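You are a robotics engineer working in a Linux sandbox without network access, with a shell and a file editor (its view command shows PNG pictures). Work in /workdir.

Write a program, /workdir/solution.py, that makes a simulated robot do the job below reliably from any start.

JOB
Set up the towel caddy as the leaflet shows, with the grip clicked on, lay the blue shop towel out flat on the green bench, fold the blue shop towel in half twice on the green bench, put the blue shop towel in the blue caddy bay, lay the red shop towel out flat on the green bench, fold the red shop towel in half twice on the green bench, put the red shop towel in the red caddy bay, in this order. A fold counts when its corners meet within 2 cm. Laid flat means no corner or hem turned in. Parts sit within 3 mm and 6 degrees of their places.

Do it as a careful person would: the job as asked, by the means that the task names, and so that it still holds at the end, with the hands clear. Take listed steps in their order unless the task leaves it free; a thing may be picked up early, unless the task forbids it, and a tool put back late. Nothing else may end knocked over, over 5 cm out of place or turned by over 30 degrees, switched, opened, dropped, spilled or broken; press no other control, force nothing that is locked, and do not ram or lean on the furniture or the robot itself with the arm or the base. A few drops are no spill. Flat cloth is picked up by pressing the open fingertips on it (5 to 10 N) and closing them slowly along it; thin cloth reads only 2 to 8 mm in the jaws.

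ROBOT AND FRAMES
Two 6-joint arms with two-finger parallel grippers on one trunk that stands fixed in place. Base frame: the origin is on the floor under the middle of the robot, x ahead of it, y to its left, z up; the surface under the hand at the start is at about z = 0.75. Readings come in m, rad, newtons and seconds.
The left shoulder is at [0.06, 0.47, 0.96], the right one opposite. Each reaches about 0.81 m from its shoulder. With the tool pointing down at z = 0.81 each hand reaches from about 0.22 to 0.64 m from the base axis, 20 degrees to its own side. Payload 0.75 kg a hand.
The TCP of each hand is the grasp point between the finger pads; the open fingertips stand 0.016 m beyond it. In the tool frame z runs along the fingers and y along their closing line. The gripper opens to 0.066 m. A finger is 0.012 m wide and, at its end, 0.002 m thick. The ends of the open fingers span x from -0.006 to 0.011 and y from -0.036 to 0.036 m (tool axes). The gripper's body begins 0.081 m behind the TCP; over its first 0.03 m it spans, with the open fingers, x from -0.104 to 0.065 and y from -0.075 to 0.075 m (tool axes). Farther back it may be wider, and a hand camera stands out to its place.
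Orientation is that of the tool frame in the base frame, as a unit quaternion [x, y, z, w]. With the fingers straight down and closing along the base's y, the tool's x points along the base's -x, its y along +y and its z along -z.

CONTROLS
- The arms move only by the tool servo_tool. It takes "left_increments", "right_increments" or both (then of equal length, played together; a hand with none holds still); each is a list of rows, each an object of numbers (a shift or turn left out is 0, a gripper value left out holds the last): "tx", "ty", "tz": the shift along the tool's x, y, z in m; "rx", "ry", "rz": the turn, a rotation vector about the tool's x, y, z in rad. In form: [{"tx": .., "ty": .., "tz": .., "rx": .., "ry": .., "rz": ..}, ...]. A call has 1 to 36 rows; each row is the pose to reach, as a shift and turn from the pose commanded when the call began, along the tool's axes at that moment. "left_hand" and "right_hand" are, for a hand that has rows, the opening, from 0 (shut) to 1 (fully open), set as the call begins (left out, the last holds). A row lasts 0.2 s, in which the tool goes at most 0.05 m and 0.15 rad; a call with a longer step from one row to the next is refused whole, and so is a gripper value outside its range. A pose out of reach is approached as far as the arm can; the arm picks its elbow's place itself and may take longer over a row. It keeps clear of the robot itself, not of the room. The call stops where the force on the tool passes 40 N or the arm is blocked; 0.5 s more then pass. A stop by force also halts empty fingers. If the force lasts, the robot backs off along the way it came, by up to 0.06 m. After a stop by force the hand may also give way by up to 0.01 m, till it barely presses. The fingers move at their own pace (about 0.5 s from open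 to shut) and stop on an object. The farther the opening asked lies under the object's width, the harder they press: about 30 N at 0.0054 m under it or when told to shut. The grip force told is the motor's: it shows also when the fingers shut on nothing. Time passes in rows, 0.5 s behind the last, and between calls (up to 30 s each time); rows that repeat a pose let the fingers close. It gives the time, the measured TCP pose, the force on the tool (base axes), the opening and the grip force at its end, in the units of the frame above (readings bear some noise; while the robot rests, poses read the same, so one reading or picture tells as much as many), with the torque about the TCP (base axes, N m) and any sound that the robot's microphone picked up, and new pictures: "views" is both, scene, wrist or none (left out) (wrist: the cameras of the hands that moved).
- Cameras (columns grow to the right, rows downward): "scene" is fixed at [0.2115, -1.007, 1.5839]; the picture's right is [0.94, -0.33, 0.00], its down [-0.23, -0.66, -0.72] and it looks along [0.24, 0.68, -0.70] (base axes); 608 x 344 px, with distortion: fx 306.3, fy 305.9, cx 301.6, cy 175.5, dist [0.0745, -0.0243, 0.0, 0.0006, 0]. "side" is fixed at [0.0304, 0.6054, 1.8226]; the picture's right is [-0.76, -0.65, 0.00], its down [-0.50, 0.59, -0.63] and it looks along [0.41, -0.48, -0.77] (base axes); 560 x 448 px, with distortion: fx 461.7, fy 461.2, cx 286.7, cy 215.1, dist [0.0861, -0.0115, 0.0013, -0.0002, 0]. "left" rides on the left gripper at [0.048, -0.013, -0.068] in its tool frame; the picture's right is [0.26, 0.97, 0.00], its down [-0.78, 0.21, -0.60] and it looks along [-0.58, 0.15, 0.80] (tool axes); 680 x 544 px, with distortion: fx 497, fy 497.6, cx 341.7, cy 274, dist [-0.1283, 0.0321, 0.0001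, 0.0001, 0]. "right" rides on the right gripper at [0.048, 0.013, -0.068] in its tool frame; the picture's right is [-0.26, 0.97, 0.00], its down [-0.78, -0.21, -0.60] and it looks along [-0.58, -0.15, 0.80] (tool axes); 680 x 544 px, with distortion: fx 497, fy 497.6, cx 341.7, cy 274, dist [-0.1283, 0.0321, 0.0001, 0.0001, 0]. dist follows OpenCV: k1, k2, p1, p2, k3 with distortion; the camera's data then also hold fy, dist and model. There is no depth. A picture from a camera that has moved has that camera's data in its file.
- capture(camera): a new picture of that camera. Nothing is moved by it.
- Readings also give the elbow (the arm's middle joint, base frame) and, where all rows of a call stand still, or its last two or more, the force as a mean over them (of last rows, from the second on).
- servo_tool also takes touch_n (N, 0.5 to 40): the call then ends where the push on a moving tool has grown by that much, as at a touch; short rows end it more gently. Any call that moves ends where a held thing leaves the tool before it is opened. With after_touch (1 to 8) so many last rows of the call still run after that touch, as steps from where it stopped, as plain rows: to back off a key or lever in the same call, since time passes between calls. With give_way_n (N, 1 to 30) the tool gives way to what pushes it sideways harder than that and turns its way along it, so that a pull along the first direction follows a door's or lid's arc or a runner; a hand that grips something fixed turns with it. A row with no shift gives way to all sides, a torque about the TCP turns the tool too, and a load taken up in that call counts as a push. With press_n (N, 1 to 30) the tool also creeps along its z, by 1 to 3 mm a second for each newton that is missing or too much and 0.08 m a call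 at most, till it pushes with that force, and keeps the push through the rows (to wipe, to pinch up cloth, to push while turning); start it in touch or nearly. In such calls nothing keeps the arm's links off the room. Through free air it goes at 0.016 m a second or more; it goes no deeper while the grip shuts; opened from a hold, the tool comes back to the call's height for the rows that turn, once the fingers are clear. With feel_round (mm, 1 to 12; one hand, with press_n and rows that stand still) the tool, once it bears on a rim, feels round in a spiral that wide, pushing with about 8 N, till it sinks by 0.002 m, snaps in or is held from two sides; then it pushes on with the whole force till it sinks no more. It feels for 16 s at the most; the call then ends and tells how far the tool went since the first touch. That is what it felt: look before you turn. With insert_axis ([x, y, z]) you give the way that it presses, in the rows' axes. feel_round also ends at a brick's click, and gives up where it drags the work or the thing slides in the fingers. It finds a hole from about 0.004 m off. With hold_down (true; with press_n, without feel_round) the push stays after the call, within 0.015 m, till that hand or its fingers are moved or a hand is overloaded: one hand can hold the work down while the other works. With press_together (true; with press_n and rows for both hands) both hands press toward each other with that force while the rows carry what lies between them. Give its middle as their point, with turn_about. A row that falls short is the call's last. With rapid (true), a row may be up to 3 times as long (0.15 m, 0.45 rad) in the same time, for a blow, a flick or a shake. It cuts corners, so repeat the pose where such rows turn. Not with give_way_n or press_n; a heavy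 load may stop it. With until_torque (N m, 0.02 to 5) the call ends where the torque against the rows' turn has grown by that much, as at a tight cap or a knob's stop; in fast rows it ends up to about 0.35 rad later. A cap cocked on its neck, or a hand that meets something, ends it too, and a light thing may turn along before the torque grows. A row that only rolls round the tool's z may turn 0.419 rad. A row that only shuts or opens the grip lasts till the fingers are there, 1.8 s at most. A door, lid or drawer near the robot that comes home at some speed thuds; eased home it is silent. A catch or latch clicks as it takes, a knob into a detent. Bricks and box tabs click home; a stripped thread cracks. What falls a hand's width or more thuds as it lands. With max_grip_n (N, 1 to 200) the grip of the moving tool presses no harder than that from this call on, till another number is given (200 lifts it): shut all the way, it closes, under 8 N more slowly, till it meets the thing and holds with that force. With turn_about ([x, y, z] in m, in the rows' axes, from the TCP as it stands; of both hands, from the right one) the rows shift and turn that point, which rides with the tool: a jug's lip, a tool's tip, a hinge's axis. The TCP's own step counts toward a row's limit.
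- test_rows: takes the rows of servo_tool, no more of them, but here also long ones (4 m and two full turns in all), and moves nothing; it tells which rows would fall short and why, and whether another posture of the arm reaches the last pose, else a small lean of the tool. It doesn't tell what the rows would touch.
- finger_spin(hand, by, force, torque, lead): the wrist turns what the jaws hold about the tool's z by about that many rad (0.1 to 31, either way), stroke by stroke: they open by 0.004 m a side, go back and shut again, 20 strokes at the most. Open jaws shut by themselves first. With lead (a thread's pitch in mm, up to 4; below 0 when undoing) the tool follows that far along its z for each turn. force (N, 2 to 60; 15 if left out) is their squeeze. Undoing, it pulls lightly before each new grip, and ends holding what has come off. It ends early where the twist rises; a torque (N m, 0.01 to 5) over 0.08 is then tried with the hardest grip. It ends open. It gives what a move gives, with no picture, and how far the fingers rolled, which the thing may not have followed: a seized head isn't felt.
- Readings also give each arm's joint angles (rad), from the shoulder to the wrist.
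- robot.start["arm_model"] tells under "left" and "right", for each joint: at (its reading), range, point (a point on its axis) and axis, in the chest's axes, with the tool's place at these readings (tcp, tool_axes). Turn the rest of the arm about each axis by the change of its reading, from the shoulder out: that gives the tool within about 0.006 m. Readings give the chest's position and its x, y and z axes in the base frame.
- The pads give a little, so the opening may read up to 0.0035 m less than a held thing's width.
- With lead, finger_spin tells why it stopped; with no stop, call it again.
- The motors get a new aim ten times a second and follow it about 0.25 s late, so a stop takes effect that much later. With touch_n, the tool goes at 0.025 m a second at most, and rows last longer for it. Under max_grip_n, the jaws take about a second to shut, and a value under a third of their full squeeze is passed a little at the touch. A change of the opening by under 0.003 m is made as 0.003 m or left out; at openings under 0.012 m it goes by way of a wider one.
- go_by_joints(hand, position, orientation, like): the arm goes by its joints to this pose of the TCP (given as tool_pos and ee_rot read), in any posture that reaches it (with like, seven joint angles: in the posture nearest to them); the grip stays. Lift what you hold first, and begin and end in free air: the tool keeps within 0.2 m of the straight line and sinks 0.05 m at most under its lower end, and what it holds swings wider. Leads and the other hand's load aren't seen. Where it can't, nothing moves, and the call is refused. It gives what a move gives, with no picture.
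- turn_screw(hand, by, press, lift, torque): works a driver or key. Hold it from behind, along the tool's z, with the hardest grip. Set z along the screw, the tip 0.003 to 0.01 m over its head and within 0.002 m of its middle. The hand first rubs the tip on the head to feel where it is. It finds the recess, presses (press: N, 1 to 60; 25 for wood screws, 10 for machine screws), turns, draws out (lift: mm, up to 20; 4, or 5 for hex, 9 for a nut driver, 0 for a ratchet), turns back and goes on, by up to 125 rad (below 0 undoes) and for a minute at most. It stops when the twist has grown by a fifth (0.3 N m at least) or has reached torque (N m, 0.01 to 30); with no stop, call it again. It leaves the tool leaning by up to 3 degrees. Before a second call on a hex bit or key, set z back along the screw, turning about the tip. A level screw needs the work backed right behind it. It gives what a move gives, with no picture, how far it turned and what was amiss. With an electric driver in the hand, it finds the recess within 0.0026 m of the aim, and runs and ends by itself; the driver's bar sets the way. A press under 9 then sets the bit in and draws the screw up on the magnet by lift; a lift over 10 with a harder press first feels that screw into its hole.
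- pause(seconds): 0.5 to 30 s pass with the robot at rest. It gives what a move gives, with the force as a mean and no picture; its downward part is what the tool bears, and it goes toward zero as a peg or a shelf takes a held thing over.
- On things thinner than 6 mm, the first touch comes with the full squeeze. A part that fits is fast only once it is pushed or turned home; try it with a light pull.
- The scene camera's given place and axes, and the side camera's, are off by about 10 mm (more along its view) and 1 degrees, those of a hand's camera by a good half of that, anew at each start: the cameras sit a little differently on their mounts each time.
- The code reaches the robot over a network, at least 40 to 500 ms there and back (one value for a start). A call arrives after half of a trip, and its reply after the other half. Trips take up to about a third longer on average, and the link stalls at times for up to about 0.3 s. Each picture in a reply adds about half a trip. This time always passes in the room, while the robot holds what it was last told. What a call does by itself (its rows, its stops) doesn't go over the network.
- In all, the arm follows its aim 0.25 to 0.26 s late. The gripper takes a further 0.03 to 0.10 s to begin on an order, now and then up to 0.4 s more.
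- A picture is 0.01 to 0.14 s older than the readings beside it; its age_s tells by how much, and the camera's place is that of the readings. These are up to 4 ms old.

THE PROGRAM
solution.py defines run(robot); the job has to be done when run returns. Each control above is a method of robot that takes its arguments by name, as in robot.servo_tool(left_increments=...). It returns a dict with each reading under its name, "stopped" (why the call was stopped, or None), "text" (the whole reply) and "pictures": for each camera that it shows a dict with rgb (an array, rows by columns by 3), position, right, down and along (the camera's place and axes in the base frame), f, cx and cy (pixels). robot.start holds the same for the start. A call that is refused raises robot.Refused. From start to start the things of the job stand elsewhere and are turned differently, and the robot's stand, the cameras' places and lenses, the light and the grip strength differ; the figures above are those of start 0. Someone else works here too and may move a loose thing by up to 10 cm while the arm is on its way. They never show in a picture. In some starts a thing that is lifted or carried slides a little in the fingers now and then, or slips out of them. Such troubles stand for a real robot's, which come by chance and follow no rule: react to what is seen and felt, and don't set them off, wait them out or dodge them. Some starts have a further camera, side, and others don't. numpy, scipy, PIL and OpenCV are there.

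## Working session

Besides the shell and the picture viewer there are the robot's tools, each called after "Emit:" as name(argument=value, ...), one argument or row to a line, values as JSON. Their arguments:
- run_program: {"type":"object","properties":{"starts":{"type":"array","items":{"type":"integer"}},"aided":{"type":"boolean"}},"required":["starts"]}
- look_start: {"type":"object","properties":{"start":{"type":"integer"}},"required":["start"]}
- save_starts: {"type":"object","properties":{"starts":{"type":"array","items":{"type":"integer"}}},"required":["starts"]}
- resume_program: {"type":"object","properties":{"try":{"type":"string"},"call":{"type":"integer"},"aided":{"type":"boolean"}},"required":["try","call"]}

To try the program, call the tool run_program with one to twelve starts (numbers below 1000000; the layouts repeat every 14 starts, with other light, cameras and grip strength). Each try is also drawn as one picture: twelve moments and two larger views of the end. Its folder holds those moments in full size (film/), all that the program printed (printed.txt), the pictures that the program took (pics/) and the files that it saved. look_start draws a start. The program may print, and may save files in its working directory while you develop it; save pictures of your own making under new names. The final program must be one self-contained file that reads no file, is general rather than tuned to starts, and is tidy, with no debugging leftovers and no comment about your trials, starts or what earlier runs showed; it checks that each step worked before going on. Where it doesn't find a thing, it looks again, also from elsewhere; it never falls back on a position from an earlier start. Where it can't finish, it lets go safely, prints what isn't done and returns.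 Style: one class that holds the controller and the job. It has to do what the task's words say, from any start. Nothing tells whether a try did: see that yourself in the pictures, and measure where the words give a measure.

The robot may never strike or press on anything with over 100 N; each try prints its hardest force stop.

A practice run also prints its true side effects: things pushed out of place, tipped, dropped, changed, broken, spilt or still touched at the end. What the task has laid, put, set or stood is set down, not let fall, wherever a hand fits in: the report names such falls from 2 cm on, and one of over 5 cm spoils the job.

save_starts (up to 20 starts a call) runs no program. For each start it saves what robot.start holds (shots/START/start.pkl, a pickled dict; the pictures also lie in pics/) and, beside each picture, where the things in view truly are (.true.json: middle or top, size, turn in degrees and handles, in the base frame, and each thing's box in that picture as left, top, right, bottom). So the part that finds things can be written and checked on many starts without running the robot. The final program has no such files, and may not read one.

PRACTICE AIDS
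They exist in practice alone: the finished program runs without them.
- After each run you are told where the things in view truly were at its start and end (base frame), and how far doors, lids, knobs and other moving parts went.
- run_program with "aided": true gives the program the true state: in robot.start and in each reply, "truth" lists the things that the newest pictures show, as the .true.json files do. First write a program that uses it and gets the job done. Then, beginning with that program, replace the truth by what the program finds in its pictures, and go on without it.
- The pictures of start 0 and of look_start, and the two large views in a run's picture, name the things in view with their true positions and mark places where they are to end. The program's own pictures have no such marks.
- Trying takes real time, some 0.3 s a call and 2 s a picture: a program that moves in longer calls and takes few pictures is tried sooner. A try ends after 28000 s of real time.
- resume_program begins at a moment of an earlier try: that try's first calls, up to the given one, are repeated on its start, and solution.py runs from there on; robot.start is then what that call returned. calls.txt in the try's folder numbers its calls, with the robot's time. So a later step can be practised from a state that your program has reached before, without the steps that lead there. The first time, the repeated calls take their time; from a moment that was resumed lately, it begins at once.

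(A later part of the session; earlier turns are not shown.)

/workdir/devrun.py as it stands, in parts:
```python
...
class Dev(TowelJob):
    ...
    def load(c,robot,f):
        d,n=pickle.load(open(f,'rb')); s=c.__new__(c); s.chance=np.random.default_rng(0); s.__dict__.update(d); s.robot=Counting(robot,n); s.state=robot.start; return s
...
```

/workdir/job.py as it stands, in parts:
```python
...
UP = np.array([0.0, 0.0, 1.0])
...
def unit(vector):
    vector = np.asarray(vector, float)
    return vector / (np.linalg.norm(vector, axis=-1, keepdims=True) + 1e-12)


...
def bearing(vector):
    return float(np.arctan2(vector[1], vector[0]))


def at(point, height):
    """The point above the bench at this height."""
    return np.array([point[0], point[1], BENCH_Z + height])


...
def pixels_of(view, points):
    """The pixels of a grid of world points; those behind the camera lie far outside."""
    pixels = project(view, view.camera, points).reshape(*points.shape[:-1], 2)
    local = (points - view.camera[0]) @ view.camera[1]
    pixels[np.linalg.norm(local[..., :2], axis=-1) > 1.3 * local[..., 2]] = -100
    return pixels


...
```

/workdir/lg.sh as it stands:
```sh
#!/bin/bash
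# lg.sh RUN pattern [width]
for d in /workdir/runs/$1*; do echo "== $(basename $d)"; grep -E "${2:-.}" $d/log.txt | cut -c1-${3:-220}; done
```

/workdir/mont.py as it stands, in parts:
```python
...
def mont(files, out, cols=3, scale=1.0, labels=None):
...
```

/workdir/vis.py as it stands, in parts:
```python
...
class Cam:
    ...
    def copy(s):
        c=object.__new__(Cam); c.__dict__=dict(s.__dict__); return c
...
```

View /workdir/v/a.png

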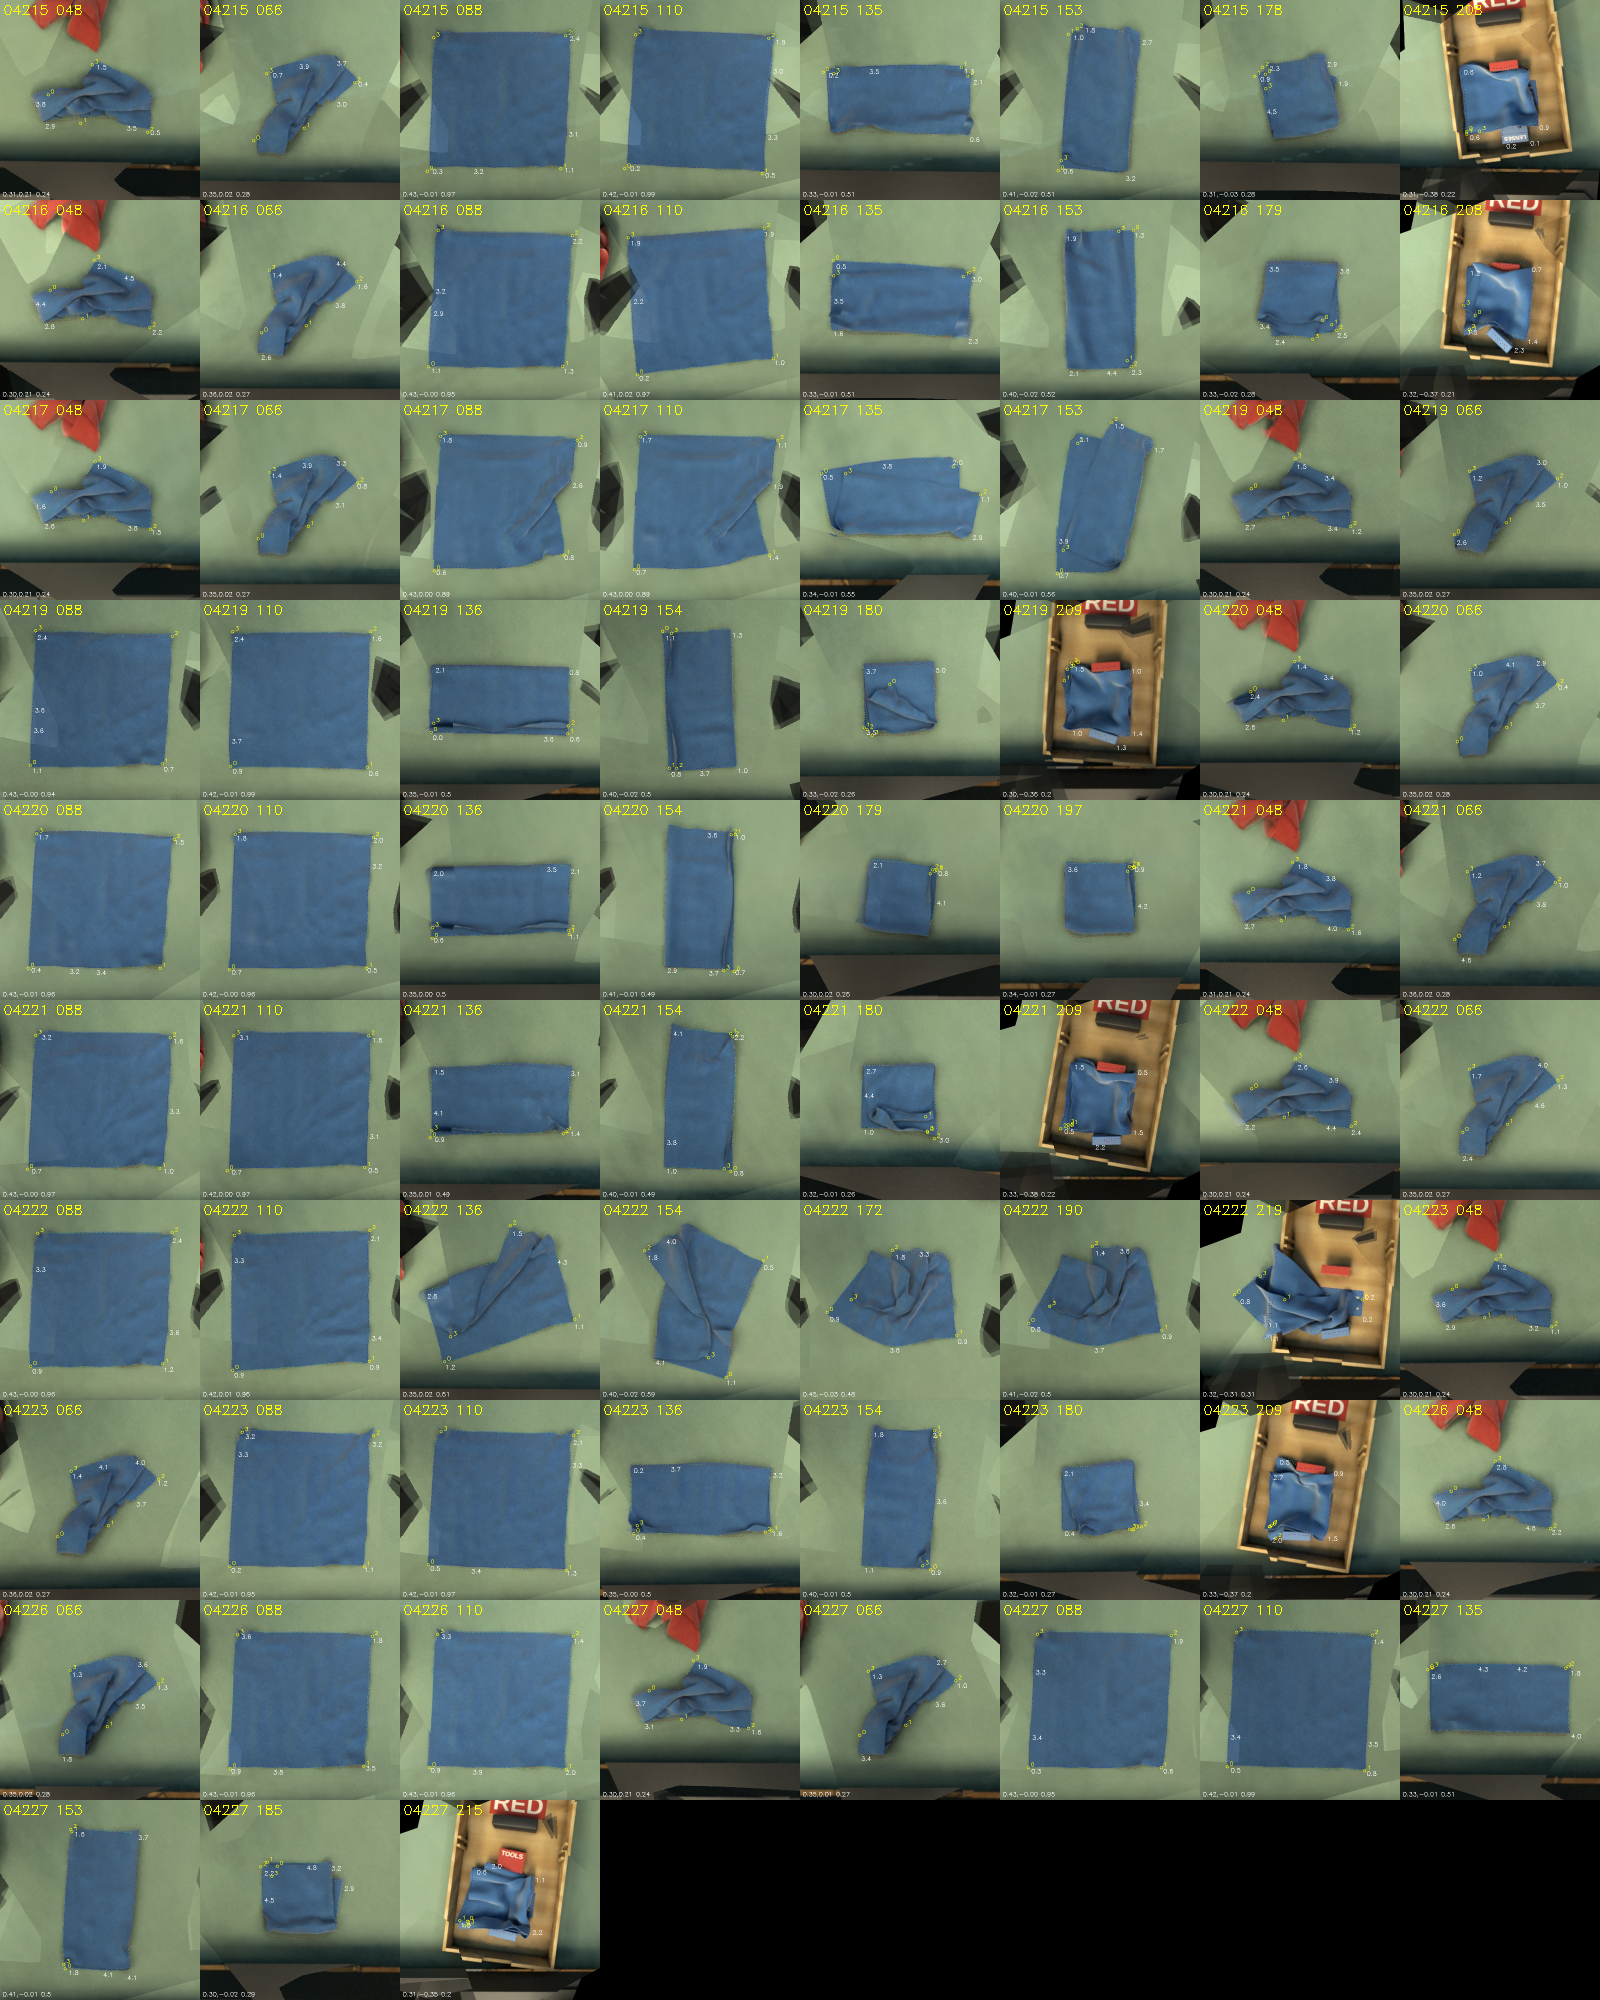

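```bash
cd /workdir && for k in 15 19 20 21 23 27; do ./lg.sh 042_start$k 'TRUE|RESULT' 330 | sed -e 's/SEEN blue//' -e 's/blur.*TRUE/ /' | tail -n +4; done
```

```text
[88 165s]  area 0.937 sides [263, 263, 265, 267]   [[[284, 139, 1], [289, -128, 3], [555, -138, 11], [551, 126, 13]], 0.97, 0.763, 'maxd', 388]
[110 202s]  area 0.952 sides [271, 267, 268, 267]   [[[286, 138, 1], [276, -137, 1], [547, -150, 9], [554, 116, 15]], 0.99, 0.765, 'maxd', 389]
[119 220s] TRUE pinched [[304, 142, 1], [287, -135, 2], [535, -151, 7], [543, 117, 17]] 0.9 0.767 maxd 373
[122 225s] TRUE hanging [[530, 140, 28], [494, -129, 8], [507, -147, 32], [542, 118, 33]] 0.15 0.909 maxd 288
[124 229s] TRUE laid [[385, 139, 1], [394, -136, 1], [377, -149, 9], [382, 119, 16]] 0.49 0.771 maxd 288
[135 249s]  area 0.489 sides [274, 136, 272, 125]   [[[385, 139, 1], [395, -137, 1], [377, -150, 9], [382, 118, 17]], 0.51, 0.774, 'maxd', 289]
[135 249s] RESULT 1 ['M'] [[21, 27], [22, 24]]
[153 281s]  area 0.493 sides [128, 275, 135, 270]   [[[268, 67, 1], [541, 47, 1], [552, 29, 9], [288, 61, 17]], 0.51, 0.767, 'maxd', 287]
[162 296s] TRUE pinched [[298, 63, 1], [515, 53, 1], [526, 35, 9], [319, 57, 18]] 0.41 0.779 maxd 230
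[165 302s] TRUE hanging [[488, 51, 32], [495, 63, 33], [513, 46, 23], [483, 46, 53]] 0.09 0.919 maxd 42
[167 306s] TRUE laid [[371, 48, 1], [369, 69, 1], [384, 51, 9], [342, 50, 1]] 0.24 0.788 maxd 43
[178 326s]  area 0.28 sides [141, 110, 153, 136]   [[[363, 41, 1], [359, 62, 1], [377, 46, 9], [334, 40, 1]], 0.28, 0.785, 'maxd', 44]
[178 326s] RESULT 2 ['M'] [43, 44]
[194 351s] TRUE scooped [[367, 41, 1], [363, 61, 1], [374, 42, 11], [338, 39, 1]] 0.23 0.786 maxd 37
[199 358s] TRUE carried [[249, -241, 22], [246, -234, 26], [249, -204, 31], [249, -253, 47]] 0.08 0.926 maxd 52
[201 364s] TRUE in bay [[247, -316, 13], [243, -316, 16], [249, -317, 24], [248, -341, 10]] 0.2 0.803 maxd 28
[208 374s]  area 0.247 sides [132, 122, 148, 123]   [[[247, -314, 9], [242, -314, 11], [247, -314, 19], [248, -340, 10]], 0.22, 0.802, 'maxd', 28]
[208 374s] RESULT 3 [27, 28]
[88 150s]  area 0.921 sides [263, 252, 274, 266]   [[[294, 134, 1], [297, -130, 1], [552, -150, 1], [563, 123, 1]], 0.94, 0.764, 'maxd', 384]
[110 183s]  area 0.954 sides [272, 270, 275, 265]   [[[285, 131, 2], [283, -142, 4], [554, -149, 2], [554, 127, 1]], 0.99, 0.76, 'maxd', 388]
[123 201s] TRUE scooped [[284, 130, 2], [283, -142, 4], [537, -146, 7], [544, 119, 2]] 0.91 0.767 maxd 374
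[125 205s] TRUE laid [[280, 131, 2], [277, -141, 4], [312, -143, 15], [328, 121, 13]] 0.5 0.775 maxd 276
[136 222s]  area 0.481 sides [274, 134, 273, 132]   [[[280, 131, 2], [277, -142, 4], [293, -144, 17], [298, 126, 17]], 0.5, 0.768, 'maxd', 276]
[136 222s] RESULT 1 ['H', 0.042, 0.024] [[19, 24], [16, 21]]
[154 252s]  area 0.48 sides [272, 134, 271, 134]   [[[540, 55, 2], [266, 42, 4], [266, 27, 17], [536, 37, 17]], 0.5, 0.767, 'maxd', 276]
[167 269s] TRUE scooped [[528, 34, 12], [275, 48, 4], [273, 32, 17], [521, 29, 26]] 0.45 0.776 maxd 255
[169 273s] TRUE laid [[358, -5, 17], [274, 51, 4], [270, 42, 16], [297, 20, 36]] 0.24 0.786 maxd 102
[180 290s]  area 0.253 sides [124, 136, 126, 140]   [[[361, 0, 8], [274, 51, 3], [270, 45, 13], [259, 35, 16]], 0.26, 0.776, 'maxd', 108]
[180 290s] RESULT 2 ['H', 0.042, 0.024] [108, 108]
[195 309s] TRUE scooped [[347, 2, 16], [281, 55, 2], [274, 51, 11], [260, 40, 12]] 0.21 0.782 maxd 95
[200 316s] TRUE carried [[371, -182, 61], [341, -220, 35], [377, -204, 50], [368, -201, 46]] 0.09 0.929 maxd 55
[202 321s] TRUE in bay [[369, -309, 16], [338, -290, 9], [372, -304, 13], [361, -296, 16]] 0.17 0.802 maxd 37
[209 331s]  area 0.219 sides [128, 132, 117, 126]   [[[371, -308, 16], [340, -289, 9], [375, -304, 13], [363, -295, 15]], 0.2, 0.8, 'maxd', 38]
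[209 331s] RESULT 3 [38, 38]
[88 141s]  area 0.936 sides [260, 262, 272, 267]   [[[290, 135, 1], [290, -129, 15], [548, -157, 4], [559, 118, 3]], 0.96, 0.765, 'maxd', 390]
[110 174s]  area 0.943 sides [272, 259, 275, 268]   [[[283, 140, 1], [286, -135, 2], [548, -148, 3], [554, 128, 2]], 0.96, 0.76, 'maxd', 391]
[123 191s] TRUE scooped [[282, 140, 1], [286, -135, 2], [530, -143, 9], [544, 123, 1]] 0.9 0.768 maxd 376
[125 194s] TRUE laid [[276, 140, 1], [284, -133, 2], [314, -132, 15], [326, 134, 15]] 0.5 0.777 maxd 275
[136 211s]  area 0.482 sides [134, 271, 130, 274]   [[[276, 140, 1], [284, -134, 2], [292, -133, 17], [297, 139, 17]], 0.5, 0.767, 'maxd', 274]
[136 211s] RESULT 1 ['H', 0.042, 0.024] [[21, 26], [8, 17]]
[154 240s]  area 0.482 sides [135, 272, 130, 274]   [[[265, -80, 1], [540, -82, 2], [539, -74, 17], [267, -59, 17]], 0.49, 0.767, 'maxd', 275]
[163 252s] TRUE pinched [[298, -84, 1], [515, -81, 2], [514, -72, 17], [299, -61, 17]] 0.39 0.778 maxd 217
[166 257s] TRUE hanging [[502, -87, 29], [518, -77, 31], [529, -77, 34], [485, -60, 31]] 0.09 0.919 maxd 47
[168 260s] TRUE laid [[376, -81, 1], [376, -82, 6], [377, -74, 22], [368, -68, 1]] 0.22 0.789 maxd 24
[179 277s]  area 0.256 sides [122, 143, 132, 142]   [[[353, -58, 1], [353, -58, 6], [355, -49, 21], [347, -44, 1]], 0.26, 0.777, 'maxd', 22]
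[179 277s] RESULT 2 ['M'] [15, 22]
[197 303s]  area 0.258 sides [142, 120, 142, 134]   [[[409, -84, 1], [409, -83, 6], [410, -75, 21], [401, -71, 1]], 0.27, 0.777, 'maxd', 22]
[202 311s] RESULT 3 [15, 22]
[88 147s]  area 0.939 sides [264, 260, 265, 268]   [[[287, 142, 1], [289, -123, 4], [550, -144, 1], [555, 125, 10]], 0.97, 0.76, 'maxd', 389]
[110 180s]  area 0.946 sides [273, 260, 268, 269]   [[[281, 146, 1], [288, -129, 2], [551, -137, 1], [551, 133, 9]], 0.97, 0.76, 'maxd', 391]
[123 198s] TRUE scooped [[282, 146, 1], [288, -129, 2], [527, -132, 13], [539, 131, 1]] 0.91 0.769 maxd 371
[125 202s] TRUE laid [[276, 145, 1], [287, -128, 3], [310, -121, 22], [312, 142, 8]] 0.48 0.777 maxd 273
[136 219s]  area 0.478 sides [134, 271, 122, 274]   [[[275, 145, 1], [287, -127, 2], [283, -121, 14], [289, 142, 18]], 0.49, 0.771, 'maxd', 272]
[136 219s] RESULT 1 ['H', 0.03, 0.02] [[14, 22], [7, 14]]
[154 248s]  area 0.478 sides [132, 271, 122, 277]   [[[253, -72, 1], [528, -72, 2], [522, -76, 14], [258, -59, 18]], 0.49, 0.771, 'maxd', 275]
[167 266s] TRUE scooped [[261, -67, 1], [518, -58, 1], [513, -74, 15], [265, -54, 18]] 0.45 0.768 maxd 257
[169 269s] TRUE laid [[252, -67, 1], [288, -52, 6], [278, -83, 24], [254, -65, 4]] 0.25 0.776 maxd 39
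[180 286s]  area 0.252 sides [150, 135, 141, 122]   [[[252, -67, 1], [283, -63, 28], [239, -80, 5], [254, -66, 3]], 0.26, 0.781, 'maxd', 52]
[180 286s] RESULT 2 ['H', 0.03, 0.02] [47, 52]
[195 305s] TRUE scooped [[247, -66, 1], [262, -60, 30], [234, -79, 5], [249, -65, 3]] 0.22 0.787 maxd 42
[200 312s] TRUE carried [[287, -224, 65], [302, -182, 84], [288, -204, 56], [298, -212, 66]] 0.09 0.936 maxd 48
[202 317s] TRUE in bay [[270, -320, 7], [276, -326, 31], [269, -305, 13], [276, -320, 9]] 0.19 0.804 maxd 29
[209 327s]  area 0.24 sides [111, 155, 127, 131]   [[[270, -319, 7], [275, -326, 32], [268, -304, 12], [276, -319, 9]], 0.22, 0.8, 'maxd', 31]
[209 327s] RESULT 3 [23, 31]
[88 133s]  area 0.925 sides [265, 261, 258, 267]   [[[291, 133, 2], [290, -136, 2], [552, -155, 17], [559, 108, 9]], 0.95, 0.767, 'maxd', 389]
[110 163s]  area 0.944 sides [273, 269, 262, 266]   [[[293, 133, 2], [282, -143, 2], [552, -158, 14], [559, 107, 10]], 0.97, 0.764, 'maxd', 390]
[123 179s] TRUE scooped [[292, 131, 2], [284, -144, 2], [528, -156, 2], [537, 104, 14]] 0.92 0.764 maxd 372
[125 182s] TRUE laid [[282, 131, 2], [288, -145, 3], [298, -134, 9], [312, 121, 25]] 0.48 0.775 maxd 276
[136 198s]  area 0.486 sides [274, 118, 277, 133]   [[[281, 131, 2], [287, -145, 4], [284, -132, 22], [297, 124, 21]], 0.5, 0.772, 'maxd', 276]
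[136 198s] RESULT 1 ['H', 0.016, 0.015] [[17, 26], [13, 22]]
[154 224s]  area 0.483 sides [133, 275, 120, 273]   [[[256, -76, 2], [534, -84, 4], [522, -86, 21], [264, -60, 21]], 0.5, 0.772, 'maxd', 278]
[167 240s] TRUE scooped [[262, -67, 2], [512, -71, 29], [516, -96, 23], [270, -52, 21]] 0.46 0.779 maxd 257
[169 244s] TRUE laid [[264, -68, 1], [283, -64, 38], [264, -73, 13], [266, -61, 8]] 0.25 0.788 maxd 42
[180 260s]  area 0.262 sides [121, 149, 125, 143]   [[[263, -72, 1], [263, -75, 21], [269, -90, 1], [264, -67, 6]], 0.27, 0.779, 'maxd', 26]
[180 260s] RESULT 2 ['H', 0.042, 0.024] [24, 26]
[195 276s] TRUE scooped [[270, -79, 1], [268, -81, 18], [279, -99, 1], [270, -74, 6]] 0.21 0.783 maxd 27
[200 283s] TRUE carried [[293, -225, 61], [290, -187, 71], [272, -198, 76], [301, -204, 66]] 0.1 0.93 maxd 39
[202 287s] TRUE in bay [[271, -317, 9], [271, -318, 29], [250, -326, 28], [274, -319, 13]] 0.17 0.806 maxd 30
[209 297s]  area 0.218 sides [103, 135, 112, 163]   [[[271, -315, 10], [271, -313, 27], [248, -326, 25], [274, -317, 13]], 0.2, 0.803, 'maxd', 30]
[209 297s] RESULT 3 [28, 30]
[88 153s]  area 0.94 sides [264, 261, 263, 266]   [[[291, 139, 1], [291, -127, 1], [555, -147, 3], [558, 121, 11]], 0.95, 0.762, 'maxd', 389]
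[110 188s]  area 0.96 sides [273, 267, 266, 267]   [[[291, 138, 1], [283, -137, 2], [554, -152, 2], [560, 119, 11]], 0.99, 0.762, 'maxd', 391]
[119 205s] TRUE pinched [[307, 142, 1], [297, -135, 2], [541, -150, 1], [550, 123, 10]] 0.9 0.767 maxd 374
[122 209s] TRUE hanging [[503, 132, 27], [495, -142, 16], [504, -147, 20], [514, 124, 30]] 0.09 0.911 maxd 279
[124 213s] TRUE laid [[388, 130, 1], [391, -146, 1], [394, -151, 1], [391, 122, 13]] 0.49 0.773 maxd 281
[135 231s]  area 0.498 sides [273, 129, 277, 129]   [[[387, 133, 1], [390, -143, 1], [393, -148, 2], [391, 124, 13]], 0.51, 0.769, 'maxd', 281]
[135 231s] RESULT 1 ['M'] [[10, 16], [6, 6]]
[153 261s]  area 0.489 sides [121, 276, 132, 277]   [[[272, 58, 1], [546, 45, 1], [551, 47, 2], [281, 61, 13]], 0.5, 0.769, 'maxd', 279]
[162 278s] TRUE pinched [[293, 57, 1], [532, 43, 1], [521, 56, 1], [313, 61, 11]] 0.41 0.773 maxd 239
[165 283s] TRUE hanging [[498, 37, 30], [505, 45, 33], [525, 65, 44], [490, 38, 48]] 0.1 0.923 maxd 44
[170 290s] TRUE laid [[370, 29, 1], [378, 49, 1], [367, 65, 1], [351, 41, 1]] 0.25 0.783 maxd 36
[185 311s]  area 0.279 sides [136, 128, 137, 138]   [[[371, 29, 1], [379, 49, 1], [370, 62, 1], [351, 40, 1]], 0.29, 0.784, 'maxd', 33]
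[185 311s] RESULT 2 ['M'] [33, 33]
[201 333s] TRUE scooped [[366, 26, 1], [375, 47, 1], [365, 57, 1], [347, 38, 1]] 0.23 0.792 maxd 31
[206 340s] TRUE carried [[283, -184, 56], [274, -183, 47], [278, -173, 60], [276, -217, 51]] 0.1 0.939 maxd 45
[208 345s] TRUE in bay [[264, -292, 18], [264, -279, 22], [259, -293, 28], [258, -293, 11]] 0.18 0.814 maxd 19
[215 355s]  area 0.209 sides [142, 114, 120, 112]   [[[267, -289, 21], [268, -274, 24], [258, -283, 27], [260, -291, 15]], 0.2, 0.808, 'maxd', 21]
[215 355s] RESULT 3 [19, 21]
```

```bash
cd /workdir && cat dev.py | head -60; cat mont.py; ls runs/042_start15/views | tr '\n' ' '; grep -E 'pinched|hanging' runs/042_start*/log.txt | grep -v TRUE | awk -F: '!s[$1]++' | cut -c1-200; which gcc g++ cc clang; python3 -c "import numba" ; python3 -c "import mujoco"
```

```text
import sys,pickle,time,json,glob,os; sys.path.insert(0,'/workdir')
from job import *
from mont import mont
np.set_printoptions(linewidth=200,suppress=True,precision=1)
r=np.radians
class Fake:
    def __init__(s,st): s.start=pickle.load(open(f'/workdir/shots/{st}/start.pkl','rb'))
def loadpic(f):
    p=json.load(open(f[:-4]+'.json')); p['rgb']=cv2.imread(f)[:,:,::-1].copy(); return p
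def bgr(v,sc=1,gamma=1):
    im=np.clip(255*(np.maximum(v.rgb[:,:,::-1],0)/255)**gamma,0,255).astype(np.uint8)
    return cv2.resize(im,None,fx=sc,fy=sc,interpolation=cv2.INTER_CUBIC) if sc!=1 else np.ascontiguousarray(im)
def drawsegs(v,thing,segs,im,sc=1,col=(0,255,0)):
    cam=compose(invert(thing),v.camera)
    for a,b in segs:
        P=np.linspace(a,b,12)
        if ((P-cam[0])@cam[1][:,2]).min()<0.02: continue
        uv=(project(v,cam,P)+0.5)*sc-0.5
        cv2.polylines(im,[(uv*16).round().astype(np.int32)],False,col,1,cv2.LINE_AA,4)
    return im
def rect(u0,u1,v0,v1,z):
    P=[(u0,v0,z),(u1,v0,z),(u1,v1,z),(u0,v1,z)]; return [(np.array(P[i]),np.array(P[(i+1)%4])) for i in range(4)]
def box(u0,u1,v0,v1,z0,z1):
    return rect(u0,u1,v0,v1,z0)+rect(u0,u1,v0,v1,z1)+[(np.array([u,v,z0]),np.array([u,v,z1])) for u in (u0,u1) for v in (v0,v1)]
rot=lambda im: cv2.rotate(im,cv2.ROTATE_180)
def true_caddy(st):
    t=[t for t in json.load(open(f'/workdir/shots/{st%14}/pics/000_right.true.json'))['things'] if t['name']=='towel caddy'][0]
    return (np.array([*t['centre'][:2],0.75]),turn([0,0,r(t['yaw']+90)]))
def view_of(s,f,width=0.066):
    h='left' if 'left' in f.split('/')[-1] else 'right'
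    p=loadpic(f); tool=compose(s.read_camera(p),invert(s.arms[h].read_mount)); q=s.posture(h,tool,-0.3)
    s.state=dict(s.state); s.state[h+'_joint angles']=np.insert(q,2,0); s.state[h+'_tool_pos']=tool[0]; s.state[h+'_ee_rot']=Rotation.from_matrix(tool[1]).as_quat(); s.state[h+'_gripper_width']=width
    return s.make_view(h,p)
def plane(v,cam,origin,ax,ay,xr,yr,sc=6,lab='',gamma=.7,tick=10):
    """rectified image of the plane origin+x*ax+y*ay (mm ranges), cam in same frame"""
    xs=np.arange(xr[0],xr[1],1/sc); ys=np.arange(yr[1],yr[0],-1/sc); X,Y=np.meshgrid(xs,ys)
    P=np.array(origin)/1000+(X[...,None]*np.array(ax)+Y[...,None]*np.array(ay))/1000
    px=project(v,cam,P).reshape(*X.shape,2).astype(np.float32)
    im=cv2.remap(v.rgb.astype(np.float32),px[...,0],px[...,1],cv2.INTER_CUBIC); im=np.ascontiguousarray(np.clip(255*(np.maximum(im,0)/200)**gamma,0,255).astype(np.uint8)[:,:,::-1])
    for x in range(int(np.ceil(xr[0]/tick))*tick,int(xr[1]),tick):
        for y in range(int(np.ceil(yr[0]/tick))*tick,int(yr[1]),tick):
            cv2.drawMarker(im,(int((x-xr[0])*sc),int((yr[1]-y)*sc)),(255,255,0),cv2.MARKER_CROSS,5)
        cv2.putText(im,str(x),(int((x-xr[0])*sc)-8,im.shape[0]-3),0,.35,(255,255,255))
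    for y in range(int(np.ceil(yr[0]/tick))*tick,int(yr[1]),tick): cv2.putText(im,str(y),(1,int((yr[1]-y)*sc)+4),0,.35,(255,255,255))
    return im
def loadview(f):
    v,c,held,truth=pickle.load(open(f,'rb')); seen=(v.masks['seen']>0)*np.uint8(255); v.masks=TowelJob.classify(v.rgb); v.masks['seen']=seen; return v,c,held,truth
def drawpart(v,part,pose,im,col=(0,255,0)):
    cam=compose(invert(pose),v.camera); return drawsegs(v,pose,[(l.points[0],l.points[-1]) for l in TowelJob.part_edges(part,cam[0])],im,1,col)
import sys, cv2, numpy as np
def mont(files, out, cols=3, scale=1.0, labels=None):
    ims=[cv2.imread(f) if isinstance(f,str) else f for f in files]
    ims=[cv2.resize(i,None,fx=scale,fy=scale,interpolation=cv2.INTER_AREA if scale<1 else cv2.INTER_CUBIC) for i in ims]
    h=max(i.shape[0] for i in ims); w=max(i.shape[1] for i in ims)
    rows=(len(ims)+cols-1)//cols
    M=np.zeros((rows*h,cols*w,3),np.uint8)
    for k,i in enumerate(ims):
        r,c=divmod(k,cols); M[r*h:r*h+i.shape[0],c*w:c*w+i.shape[1]]=i
        lab=labels[k] if labels else (files[k][-28:] if isinstance(files[k],str) else str(k))
        cv2.putText(M,lab,(c*w+3,r*h+14),cv2.FONT_HERSHEY_SIMPLEX,0.45,(0,255,255),1)
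    cv2.imwrite(out,M)
if __name__=='__main__':
    mont(sys.argv[4:],sys.argv[1],int(sys.argv[2]),float(sys.argv[3]))
003.pkl 005.pkl 007.pkl 009.pkl 011.pkl 013.pkl 015.pkl 017.pkl 019.pkl 022.pkl 024.pkl 026.pkl 028.pkl 030.pkl 032.pkl 035.pkl 038.pkl 040.pkl 043.pkl 046.pkl 048.pkl 051.pkl 061.pkl 064.pkl 066.pkl 070.pkl 071.pkl 083.pkl 086.pkl 088.pkl 092.pkl 093.pkl 105.pkl 108.pkl 110.pkl 114.pkl 115.pkl 130.pkl 133.pkl 135.pkl 139.pkl 148.pkl 151.pkl 153.pkl 157.pkl 158.pkl 173.pkl 176.pkl 178.pkl 180.pkl 184.pkl 195.pkl 198.pkl 206.pkl 208.pkl runs/042_start15/log.txt:[74 136s] pinched [[[0.527, -1.2, 1.2], 0.0016, 0.55], [[-2.4, 3.5, 1.7], 0.0023, 0.4]]
runs/042_start16/log.txt:[74 127s] pinched [[[1.2, -1.3, 0.595], 0.0019, 0.6], [[-0.101, 2.5, 1.9], 0.0021, 0.35]]
runs/042_start17/log.txt:[74 111s] pinched [[[-1.6, -2.0, -0.788], 0.002, 0.6], [[-2.4, 4.4, 2.4], 0.0022, 0.35]]
runs/042_start19/log.txt:[74 123s] pinched [[[-0.606, -1.6, 0.722], 0.0022, 0.5], [[0.216, 1.9, 2.5], 0.0024, 0.5]]
runs/042_start20/log.txt:[74 115s] pinched [[[-1.5, -1.5, 0.466], 0.0021, 0.55], [[1.0, 2.8, 2.2], 0.0023, 0.45]]
runs/042_start21/log.txt:[74 121s] pinched [[[-1.1, -2.7, 1.0], 0.0019, 0.45], [[4.3, -2.0, 0.413], 0.002, 0.5]]
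runs/042_start22/log.txt:[74 141s] pinched [[[1.3, -1.5, 1.0], 0.002, 0.55], [[-0.857, 3.2, 1.6], 0.0022, 0.4]]
runs/042_start23/log.txt:[74 108s] pinched [[[-0.748, -1.5, -0.131], 0.0018, 0.45], [[0.196, 1.5, 0.849], 0.0022, 0.5]]
runs/042_start26/log.txt:[74 125s] pinched [[[0.44, -1.3, -0.895], 0.0019, 0.55], [[1.2, 2.5, 2.2], 0.0023, 0.45]]
runs/042_start27/log.txt:[74 125s] pinched [[[1.1, -1.6, -1.4], 0.0017, 0.5], [[-1.6, 4.3, 2.1], 0.0023, 0.5]]which: no gcc in (/usr/local/sbin:/usr/local/bin:/usr/sbin:/usr/bin:/sbin:/bin)
which: no g++ in (/usr/local/sbin:/usr/local/bin:/usr/sbin:/usr/bin:/sbin:/bin)
which: no cc in (/usr/local/sbin:/usr/local/bin:/usr/sbin:/usr/bin:/sbin:/bin)
which: no clang in (/usr/local/sbin:/usr/local/bin:/usr/sbin:/usr/bin:/sbin:/bin)
Traceback (most recent call last):
  File "<string>", line 1, in <module>
    import numba
ModuleNotFoundError: No module named 'numba'
```

```bash
cd /workdir && cat > t19.py <<'E'
from dev import *
ims=[];labs=[]
for st in (15,19,20,21,23,27):
    fs=sorted(glob.glob(f'runs/042_start{st}/views/*.pkl')); fs=[f for f in fs if 80<int(f[-7:-4])<=88]
    V=[pickle.load(open(f,'rb')) for f in fs]
    T=V[-1][3]; T=T['things'] if isinstance(T,dict) else T
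    C=np.array([t for t in T if t['name']=='blue shop towel'][0]['own_corners'])
    for k in (3,2):
        for v,*_ in V:
            R=v.camera[1]; d=unit(C[k]-v.camera[0]); right=unit(np.cross(d,UP)); up=np.cross(right,d)
            g=np.linspace(-.04,.04,200); P=C[k]+g[None,:,None]*right-g[:,None,None]*up
            px=pixels_of(v,P).astype(np.float32); im=cv2.remap(v.rgb,px[...,0],px[...,1],cv2.INTER_CUBIC)
            im=np.clip(im.astype(float)*1.5,0,255).astype(np.uint8)[:,:,::-1].copy(); cv2.circle(im,(100,100),2,(0,255,255),1)
            ims.append(im); labs.append(f'{st} c{k} z{(C[k][2]-.75)*1000:.0f} az{np.degrees(bearing(d)):.0f}')
mont(ims,'v/a.png',6,1,labs)
E
python3 t19.py
```

```text
(no output)
```

View /workdir/v/a.png

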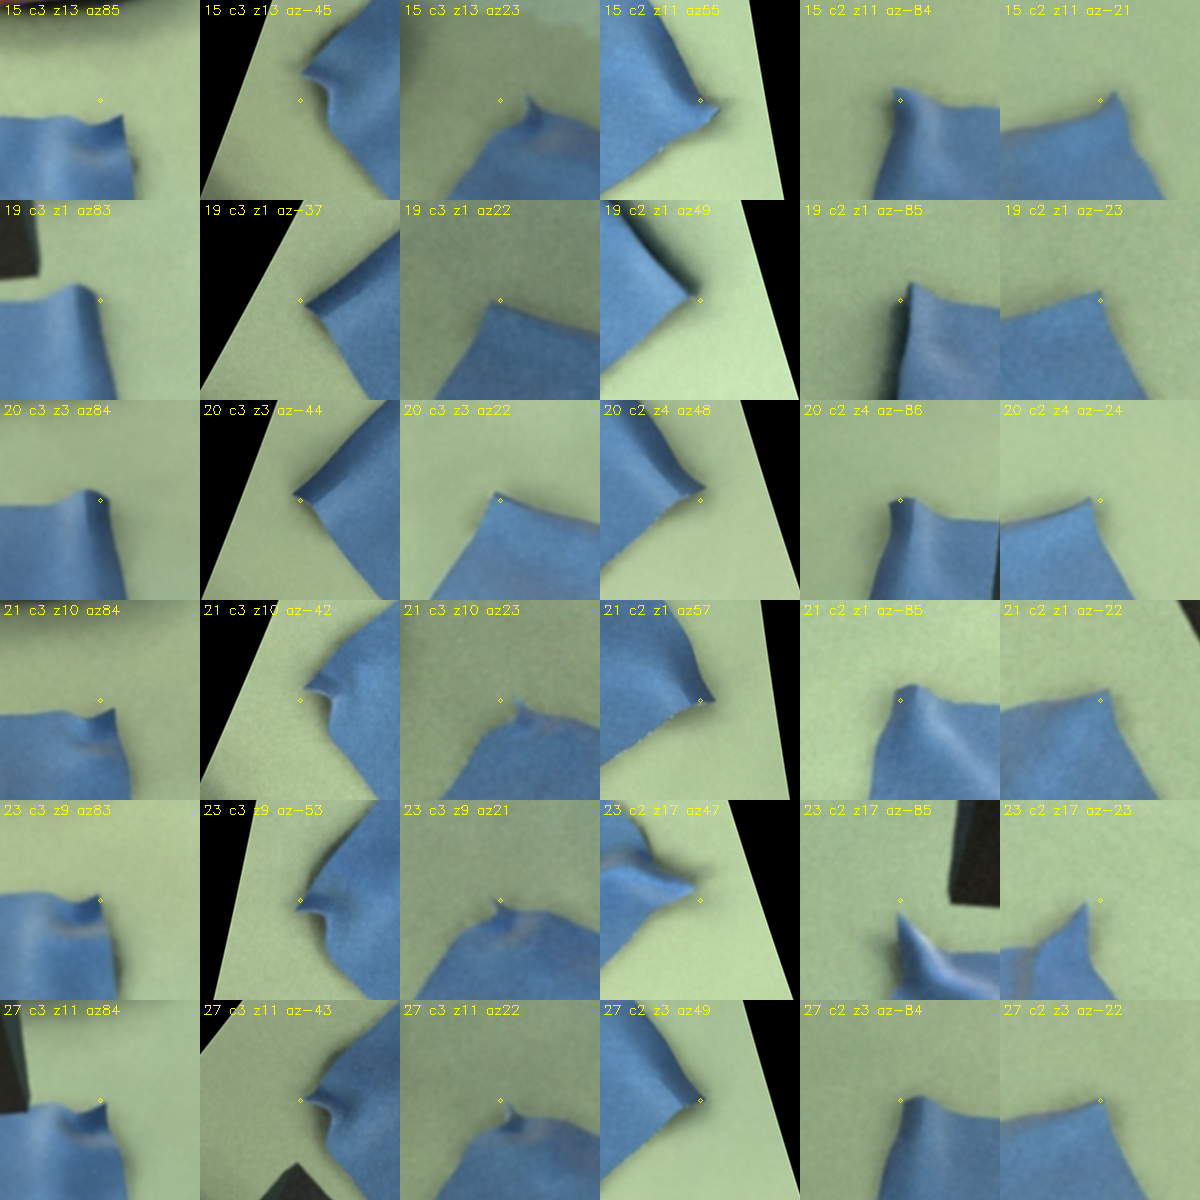

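```bash
cd /workdir; grep -l "SEEN red" runs/041_*/log.txt | head; grep -E "SEEN red" runs/041_start1[5-9]/log.txt runs/041_start2*/log.txt | cut -c1-250 | head -20
```

```text
runs/041_start20/log.txt
runs/041_start21/log.txt
runs/041_start22/log.txt
runs/041_start23/log.txt
runs/041_start26/log.txt
runs/041_start27/log.txt
runs/041_start20/log.txt:[374 569s] SEEN red area 0.27 sides [157, 158, 120, 130] blur [5.3, 13.5, 8.1, 3.1] doubt [0.5, 1.4, 1.6, 2.0, 2.3] TRUE [[[396, 220, 2], [456, 223, 1], [594, 300, 1], [478, 359, 1]], 0.28, 0.797, 'maxd', 214]
runs/041_start20/log.txt:[392 598s] SEEN red area 0.305 sides [190, 160, 138, 128] blur [3.7, 9.6, 9.3, 2.7] doubt [0.4, 1.2, 1.2, 2.5, 3.6] TRUE [[[309, -42, 4], [369, -31, 3], [496, 73, 1], [421, 120, 1]], 0.32, 0.79, 'maxd', 220]
runs/041_start20/log.txt:[414 636s] SEEN red area 0.7 sides [268, 227, 250, 171] blur [0.5, 3.3, 6.4, 0.2] doubt [0.3, 2.5, 3.1, 3.3, 3.4] TRUE [[[538, -156, 13], [323, -85, 1], [384, 172, 1], [458, 80, 11]], 0.72, 0.787, 'maxd', 363]
runs/041_start21/log.txt:[161 242s] SEEN red area 0.271 sides [157, 154, 125, 127] blur [6.1, 13.7, 8.9, 3.5] doubt [1.1, 2.0, 2.1, 2.4, 3.3] TRUE [[[396, 220, 2], [456, 223, 1], [594, 300, 1], [478, 359, 1]], 0.28, 0.797, 'maxd', 214]
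runs/041_start21/log.txt:[179 271s] SEEN red area 0.327 sides [188, 163, 139, 156] blur [4.1, 11.6, 8.4, 6.6] doubt [1.2, 1.4, 1.7, 2.4, 4.1] TRUE [[[305, -30, 14], [374, -34, 2], [559, 47, 4], [423, 125, 1]], 0.33, 0.795, 'maxd', 266]
runs/041_start21/log.txt:[201 315s] SEEN red area 0.737 sides [269, 237, 300, 163] blur [2.8, 3.3, 6.7, 1.0] doubt [0.7, 3.0, 3.2, 3.7, 3.8] TRUE [[[575, -168, 16], [356, -92, 1], [382, 162, 1], [460, 72, 2]], 0.75, 0.773, 'maxd', 383]
runs/041_start22/log.txt:[176 331s] SEEN red area 0.273 sides [157, 157, 122, 129] blur [5.8, 13.8, 8.8, 5.4] doubt [0.7, 2.4, 2.7, 2.7, 5.5] TRUE [[[396, 220, 2], [456, 223, 1], [594, 300, 1], [478, 359, 1]], 0.28, 0.797, 'maxd', 214]
runs/041_start22/log.txt:[194 365s] SEEN red area 0.303 sides [147, 165, 149, 146] blur [7.2, 12.4, 8.9, 3.4] doubt [1.7, 2.0, 2.3, 4.1, 5.0] TRUE [[[311, -32, 16], [379, -38, 1], [546, 45, 2], [419, 107, 1]], 0.31, 0.793, 'maxd', 248]
runs/041_start22/log.txt:[212 396s] SEEN red area 0.3 sides [164, 148, 133, 142] blur [5.0, 9.8, 9.5, 4.7] doubt [1.8, 2.0, 2.2, 2.4, 4.1] TRUE [[[263, 84, 14], [290, 22, 1], [452, -74, 1], [437, 60, 1]], 0.31, 0.794, 'maxd', 247]
runs/041_start22/log.txt:[242 449s] SEEN red area 0.726 sides [246, 193, 269, 183] blur [2.0, 2.8, 1.2, 2.6] doubt [0.6, 0.9, 1.8, 2.6, 2.9] TRUE [[[287, 97, 4], [276, -98, 2], [545, -82, 9], [449, 77, 2]], 0.74, 0.786, 'maxd', 314]
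runs/041_start23/log.txt:[162 225s] SEEN red area 0.275 sides [157, 152, 124, 129] blur [5.5, 12.9, 8.7, 3.1] doubt [0.7, 1.5, 2.1, 2.3, 2.5] TRUE [[[396, 220, 2], [456, 223, 1], [594, 300, 1], [478, 359, 1]], 0.28, 0.797, 'maxd', 214]
runs/041_start23/log.txt:[180 252s] SEEN red area 0.304 sides [146, 165, 148, 149] blur [6.3, 10.9, 8.2, 1.8] doubt [1.1, 1.3, 1.6, 3.2, 4.2] TRUE [[[307, -37, 16], [374, -39, 1], [541, 46, 2], [408, 105, 1]], 0.31, 0.792, 'maxd', 249]
runs/041_start23/log.txt:[198 277s] SEEN red area 0.332 sides [154, 178, 130, 155] blur [3.0, 8.2, 6.9, 2.2] doubt [0.8, 0.9, 1.0, 2.2, 2.5] TRUE [[[237, 23, 9], [289, -24, 1], [473, -66, 2], [415, 74, 1]], 0.34, 0.794, 'maxd', 252]
runs/041_start23/log.txt:[228 324s] SEEN red area 0.844 sides [282, 209, 275, 202] blur [1.6, 1.7, 1.4, 3.1] doubt [1.8, 2.2, 2.3, 2.4, 3.2] TRUE [[[251, 98, 8], [267, -109, 11], [538, -115, 11], [457, 68, 2]], 0.85, 0.771, 'maxd', 357]
runs/041_start26/log.txt:[162 254s] SEEN red area 0.271 sides [156, 149, 127, 127] blur [5.7, 11.9, 8.8, 3.8] doubt [1.6, 2.0, 2.2, 2.5, 3.2] TRUE [[[396, 221, 2], [456, 223, 1], [594, 300, 1], [478, 359, 1]], 0.28, 0.797, 'maxd', 213]
runs/041_start26/log.txt:[180 285s] SEEN red area 0.326 sides [174, 150, 136, 177] blur [4.8, 7.6, 8.2, 4.0] doubt [1.1, 1.5, 1.5, 1.9, 3.9] TRUE [[[320, -52, 1], [375, -38, 4], [562, 45, 4], [422, 119, 1]], 0.33, 0.795, 'maxd', 261]
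runs/041_start26/log.txt:[199 317s] SEEN red area 0.327 sides [193, 141, 145, 154] blur [4.9, 5.7, 8.0, 5.8] doubt [1.5, 1.5, 2.2, 2.5, 3.0] TRUE [[[325, -56, 10], [373, -35, 4], [560, 50, 3], [431, 119, 2]], 0.34, 0.793, 'maxd', 258]
runs/041_start27/log.txt:[272 433s] SEEN red area 0.271 sides [157, 150, 125, 127] blur [5.8, 12.8, 8.8, 3.4] doubt [1.4, 1.8, 2.3, 2.4, 3.0] TRUE [[[396, 221, 2], [456, 223, 1], [594, 300, 1], [478, 359, 1]], 0.28, 0.797, 'maxd', 213]
runs/041_start27/log.txt:[290 465s] SEEN red area 0.323 sides [171, 153, 144, 165] blur [5.5, 9.4, 8.0, 5.4] doubt [1.2, 1.4, 2.0, 2.3, 3.8] TRUE [[[317, -42, 6], [373, -34, 4], [560, 46, 3], [425, 121, 1]], 0.33, 0.794, 'maxd', 258]
runs/041_start27/log.txt:[312 505s] SEEN red area 0.729 sides [268, 240, 260, 166] blur [2.5, 2.1, 7.1, 0.2] doubt [0.9, 2.9, 2.9, 3.0, 3.3] TRUE [[[549, -150, 11], [331, -79, 1], [389, 175, 1], [458, 85, 11]], 0.74, 0.771, 'maxd', 362]
```

```bash
cd /workdir && cat > t20.py <<'E'
from dev import *
import sys
def tiles(run,n,colour,half=.15,size=500):
    fs=[f for f in sorted(glob.glob(f'runs/{run}/views/*.pkl')) if int(f[-7:-4])<=n][-3:]
    V=[pickle.load(open(f,'rb')) for f in fs]
    T=V[-1][3]; T=T['things'] if isinstance(T,dict) else T
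    t=[t for t in T if t['name']==colour+' shop towel'][0]; C=np.array(t['own_corners']); c=at(t['centre'],.005); out=[]
    for v,*_ in V:
        g=np.linspace(half,-half,size); P=c+g[None,:,None]*[0,1,0]+g[:,None,None]*[1,0,0]
        px=pixels_of(v,P).astype(np.float32); im=cv2.remap(v.rgb,px[...,0],px[...,1],cv2.INTER_CUBIC)
        im=np.clip(im.astype(float)*1.4,0,255).astype(np.uint8)[:,:,::-1].copy()
        for k,p in enumerate(C):
            u=(int((c[1]+half-p[1])/half/2*size),int((c[0]+half-p[0])/half/2*size)); cv2.circle(im,u,3,(0,255,255),1); cv2.putText(im,str(k),(u[0]+5,u[1]),0,.5,(0,255,255))
        out.append(im)
    return out
if __name__=='__main__':
    ims=[];labs=[]
    for a in sys.argv[1:]:
        run,n,c=a.split(':'); ims+=tiles(run,int(n),c); labs+=[a]*3
    mont(ims,'v/a.png',3,1,labs)
E
python3 t20.py 042_start20:48:blue 041_start23:162:red 041_start23:180:red
```

```text
(no output)
```

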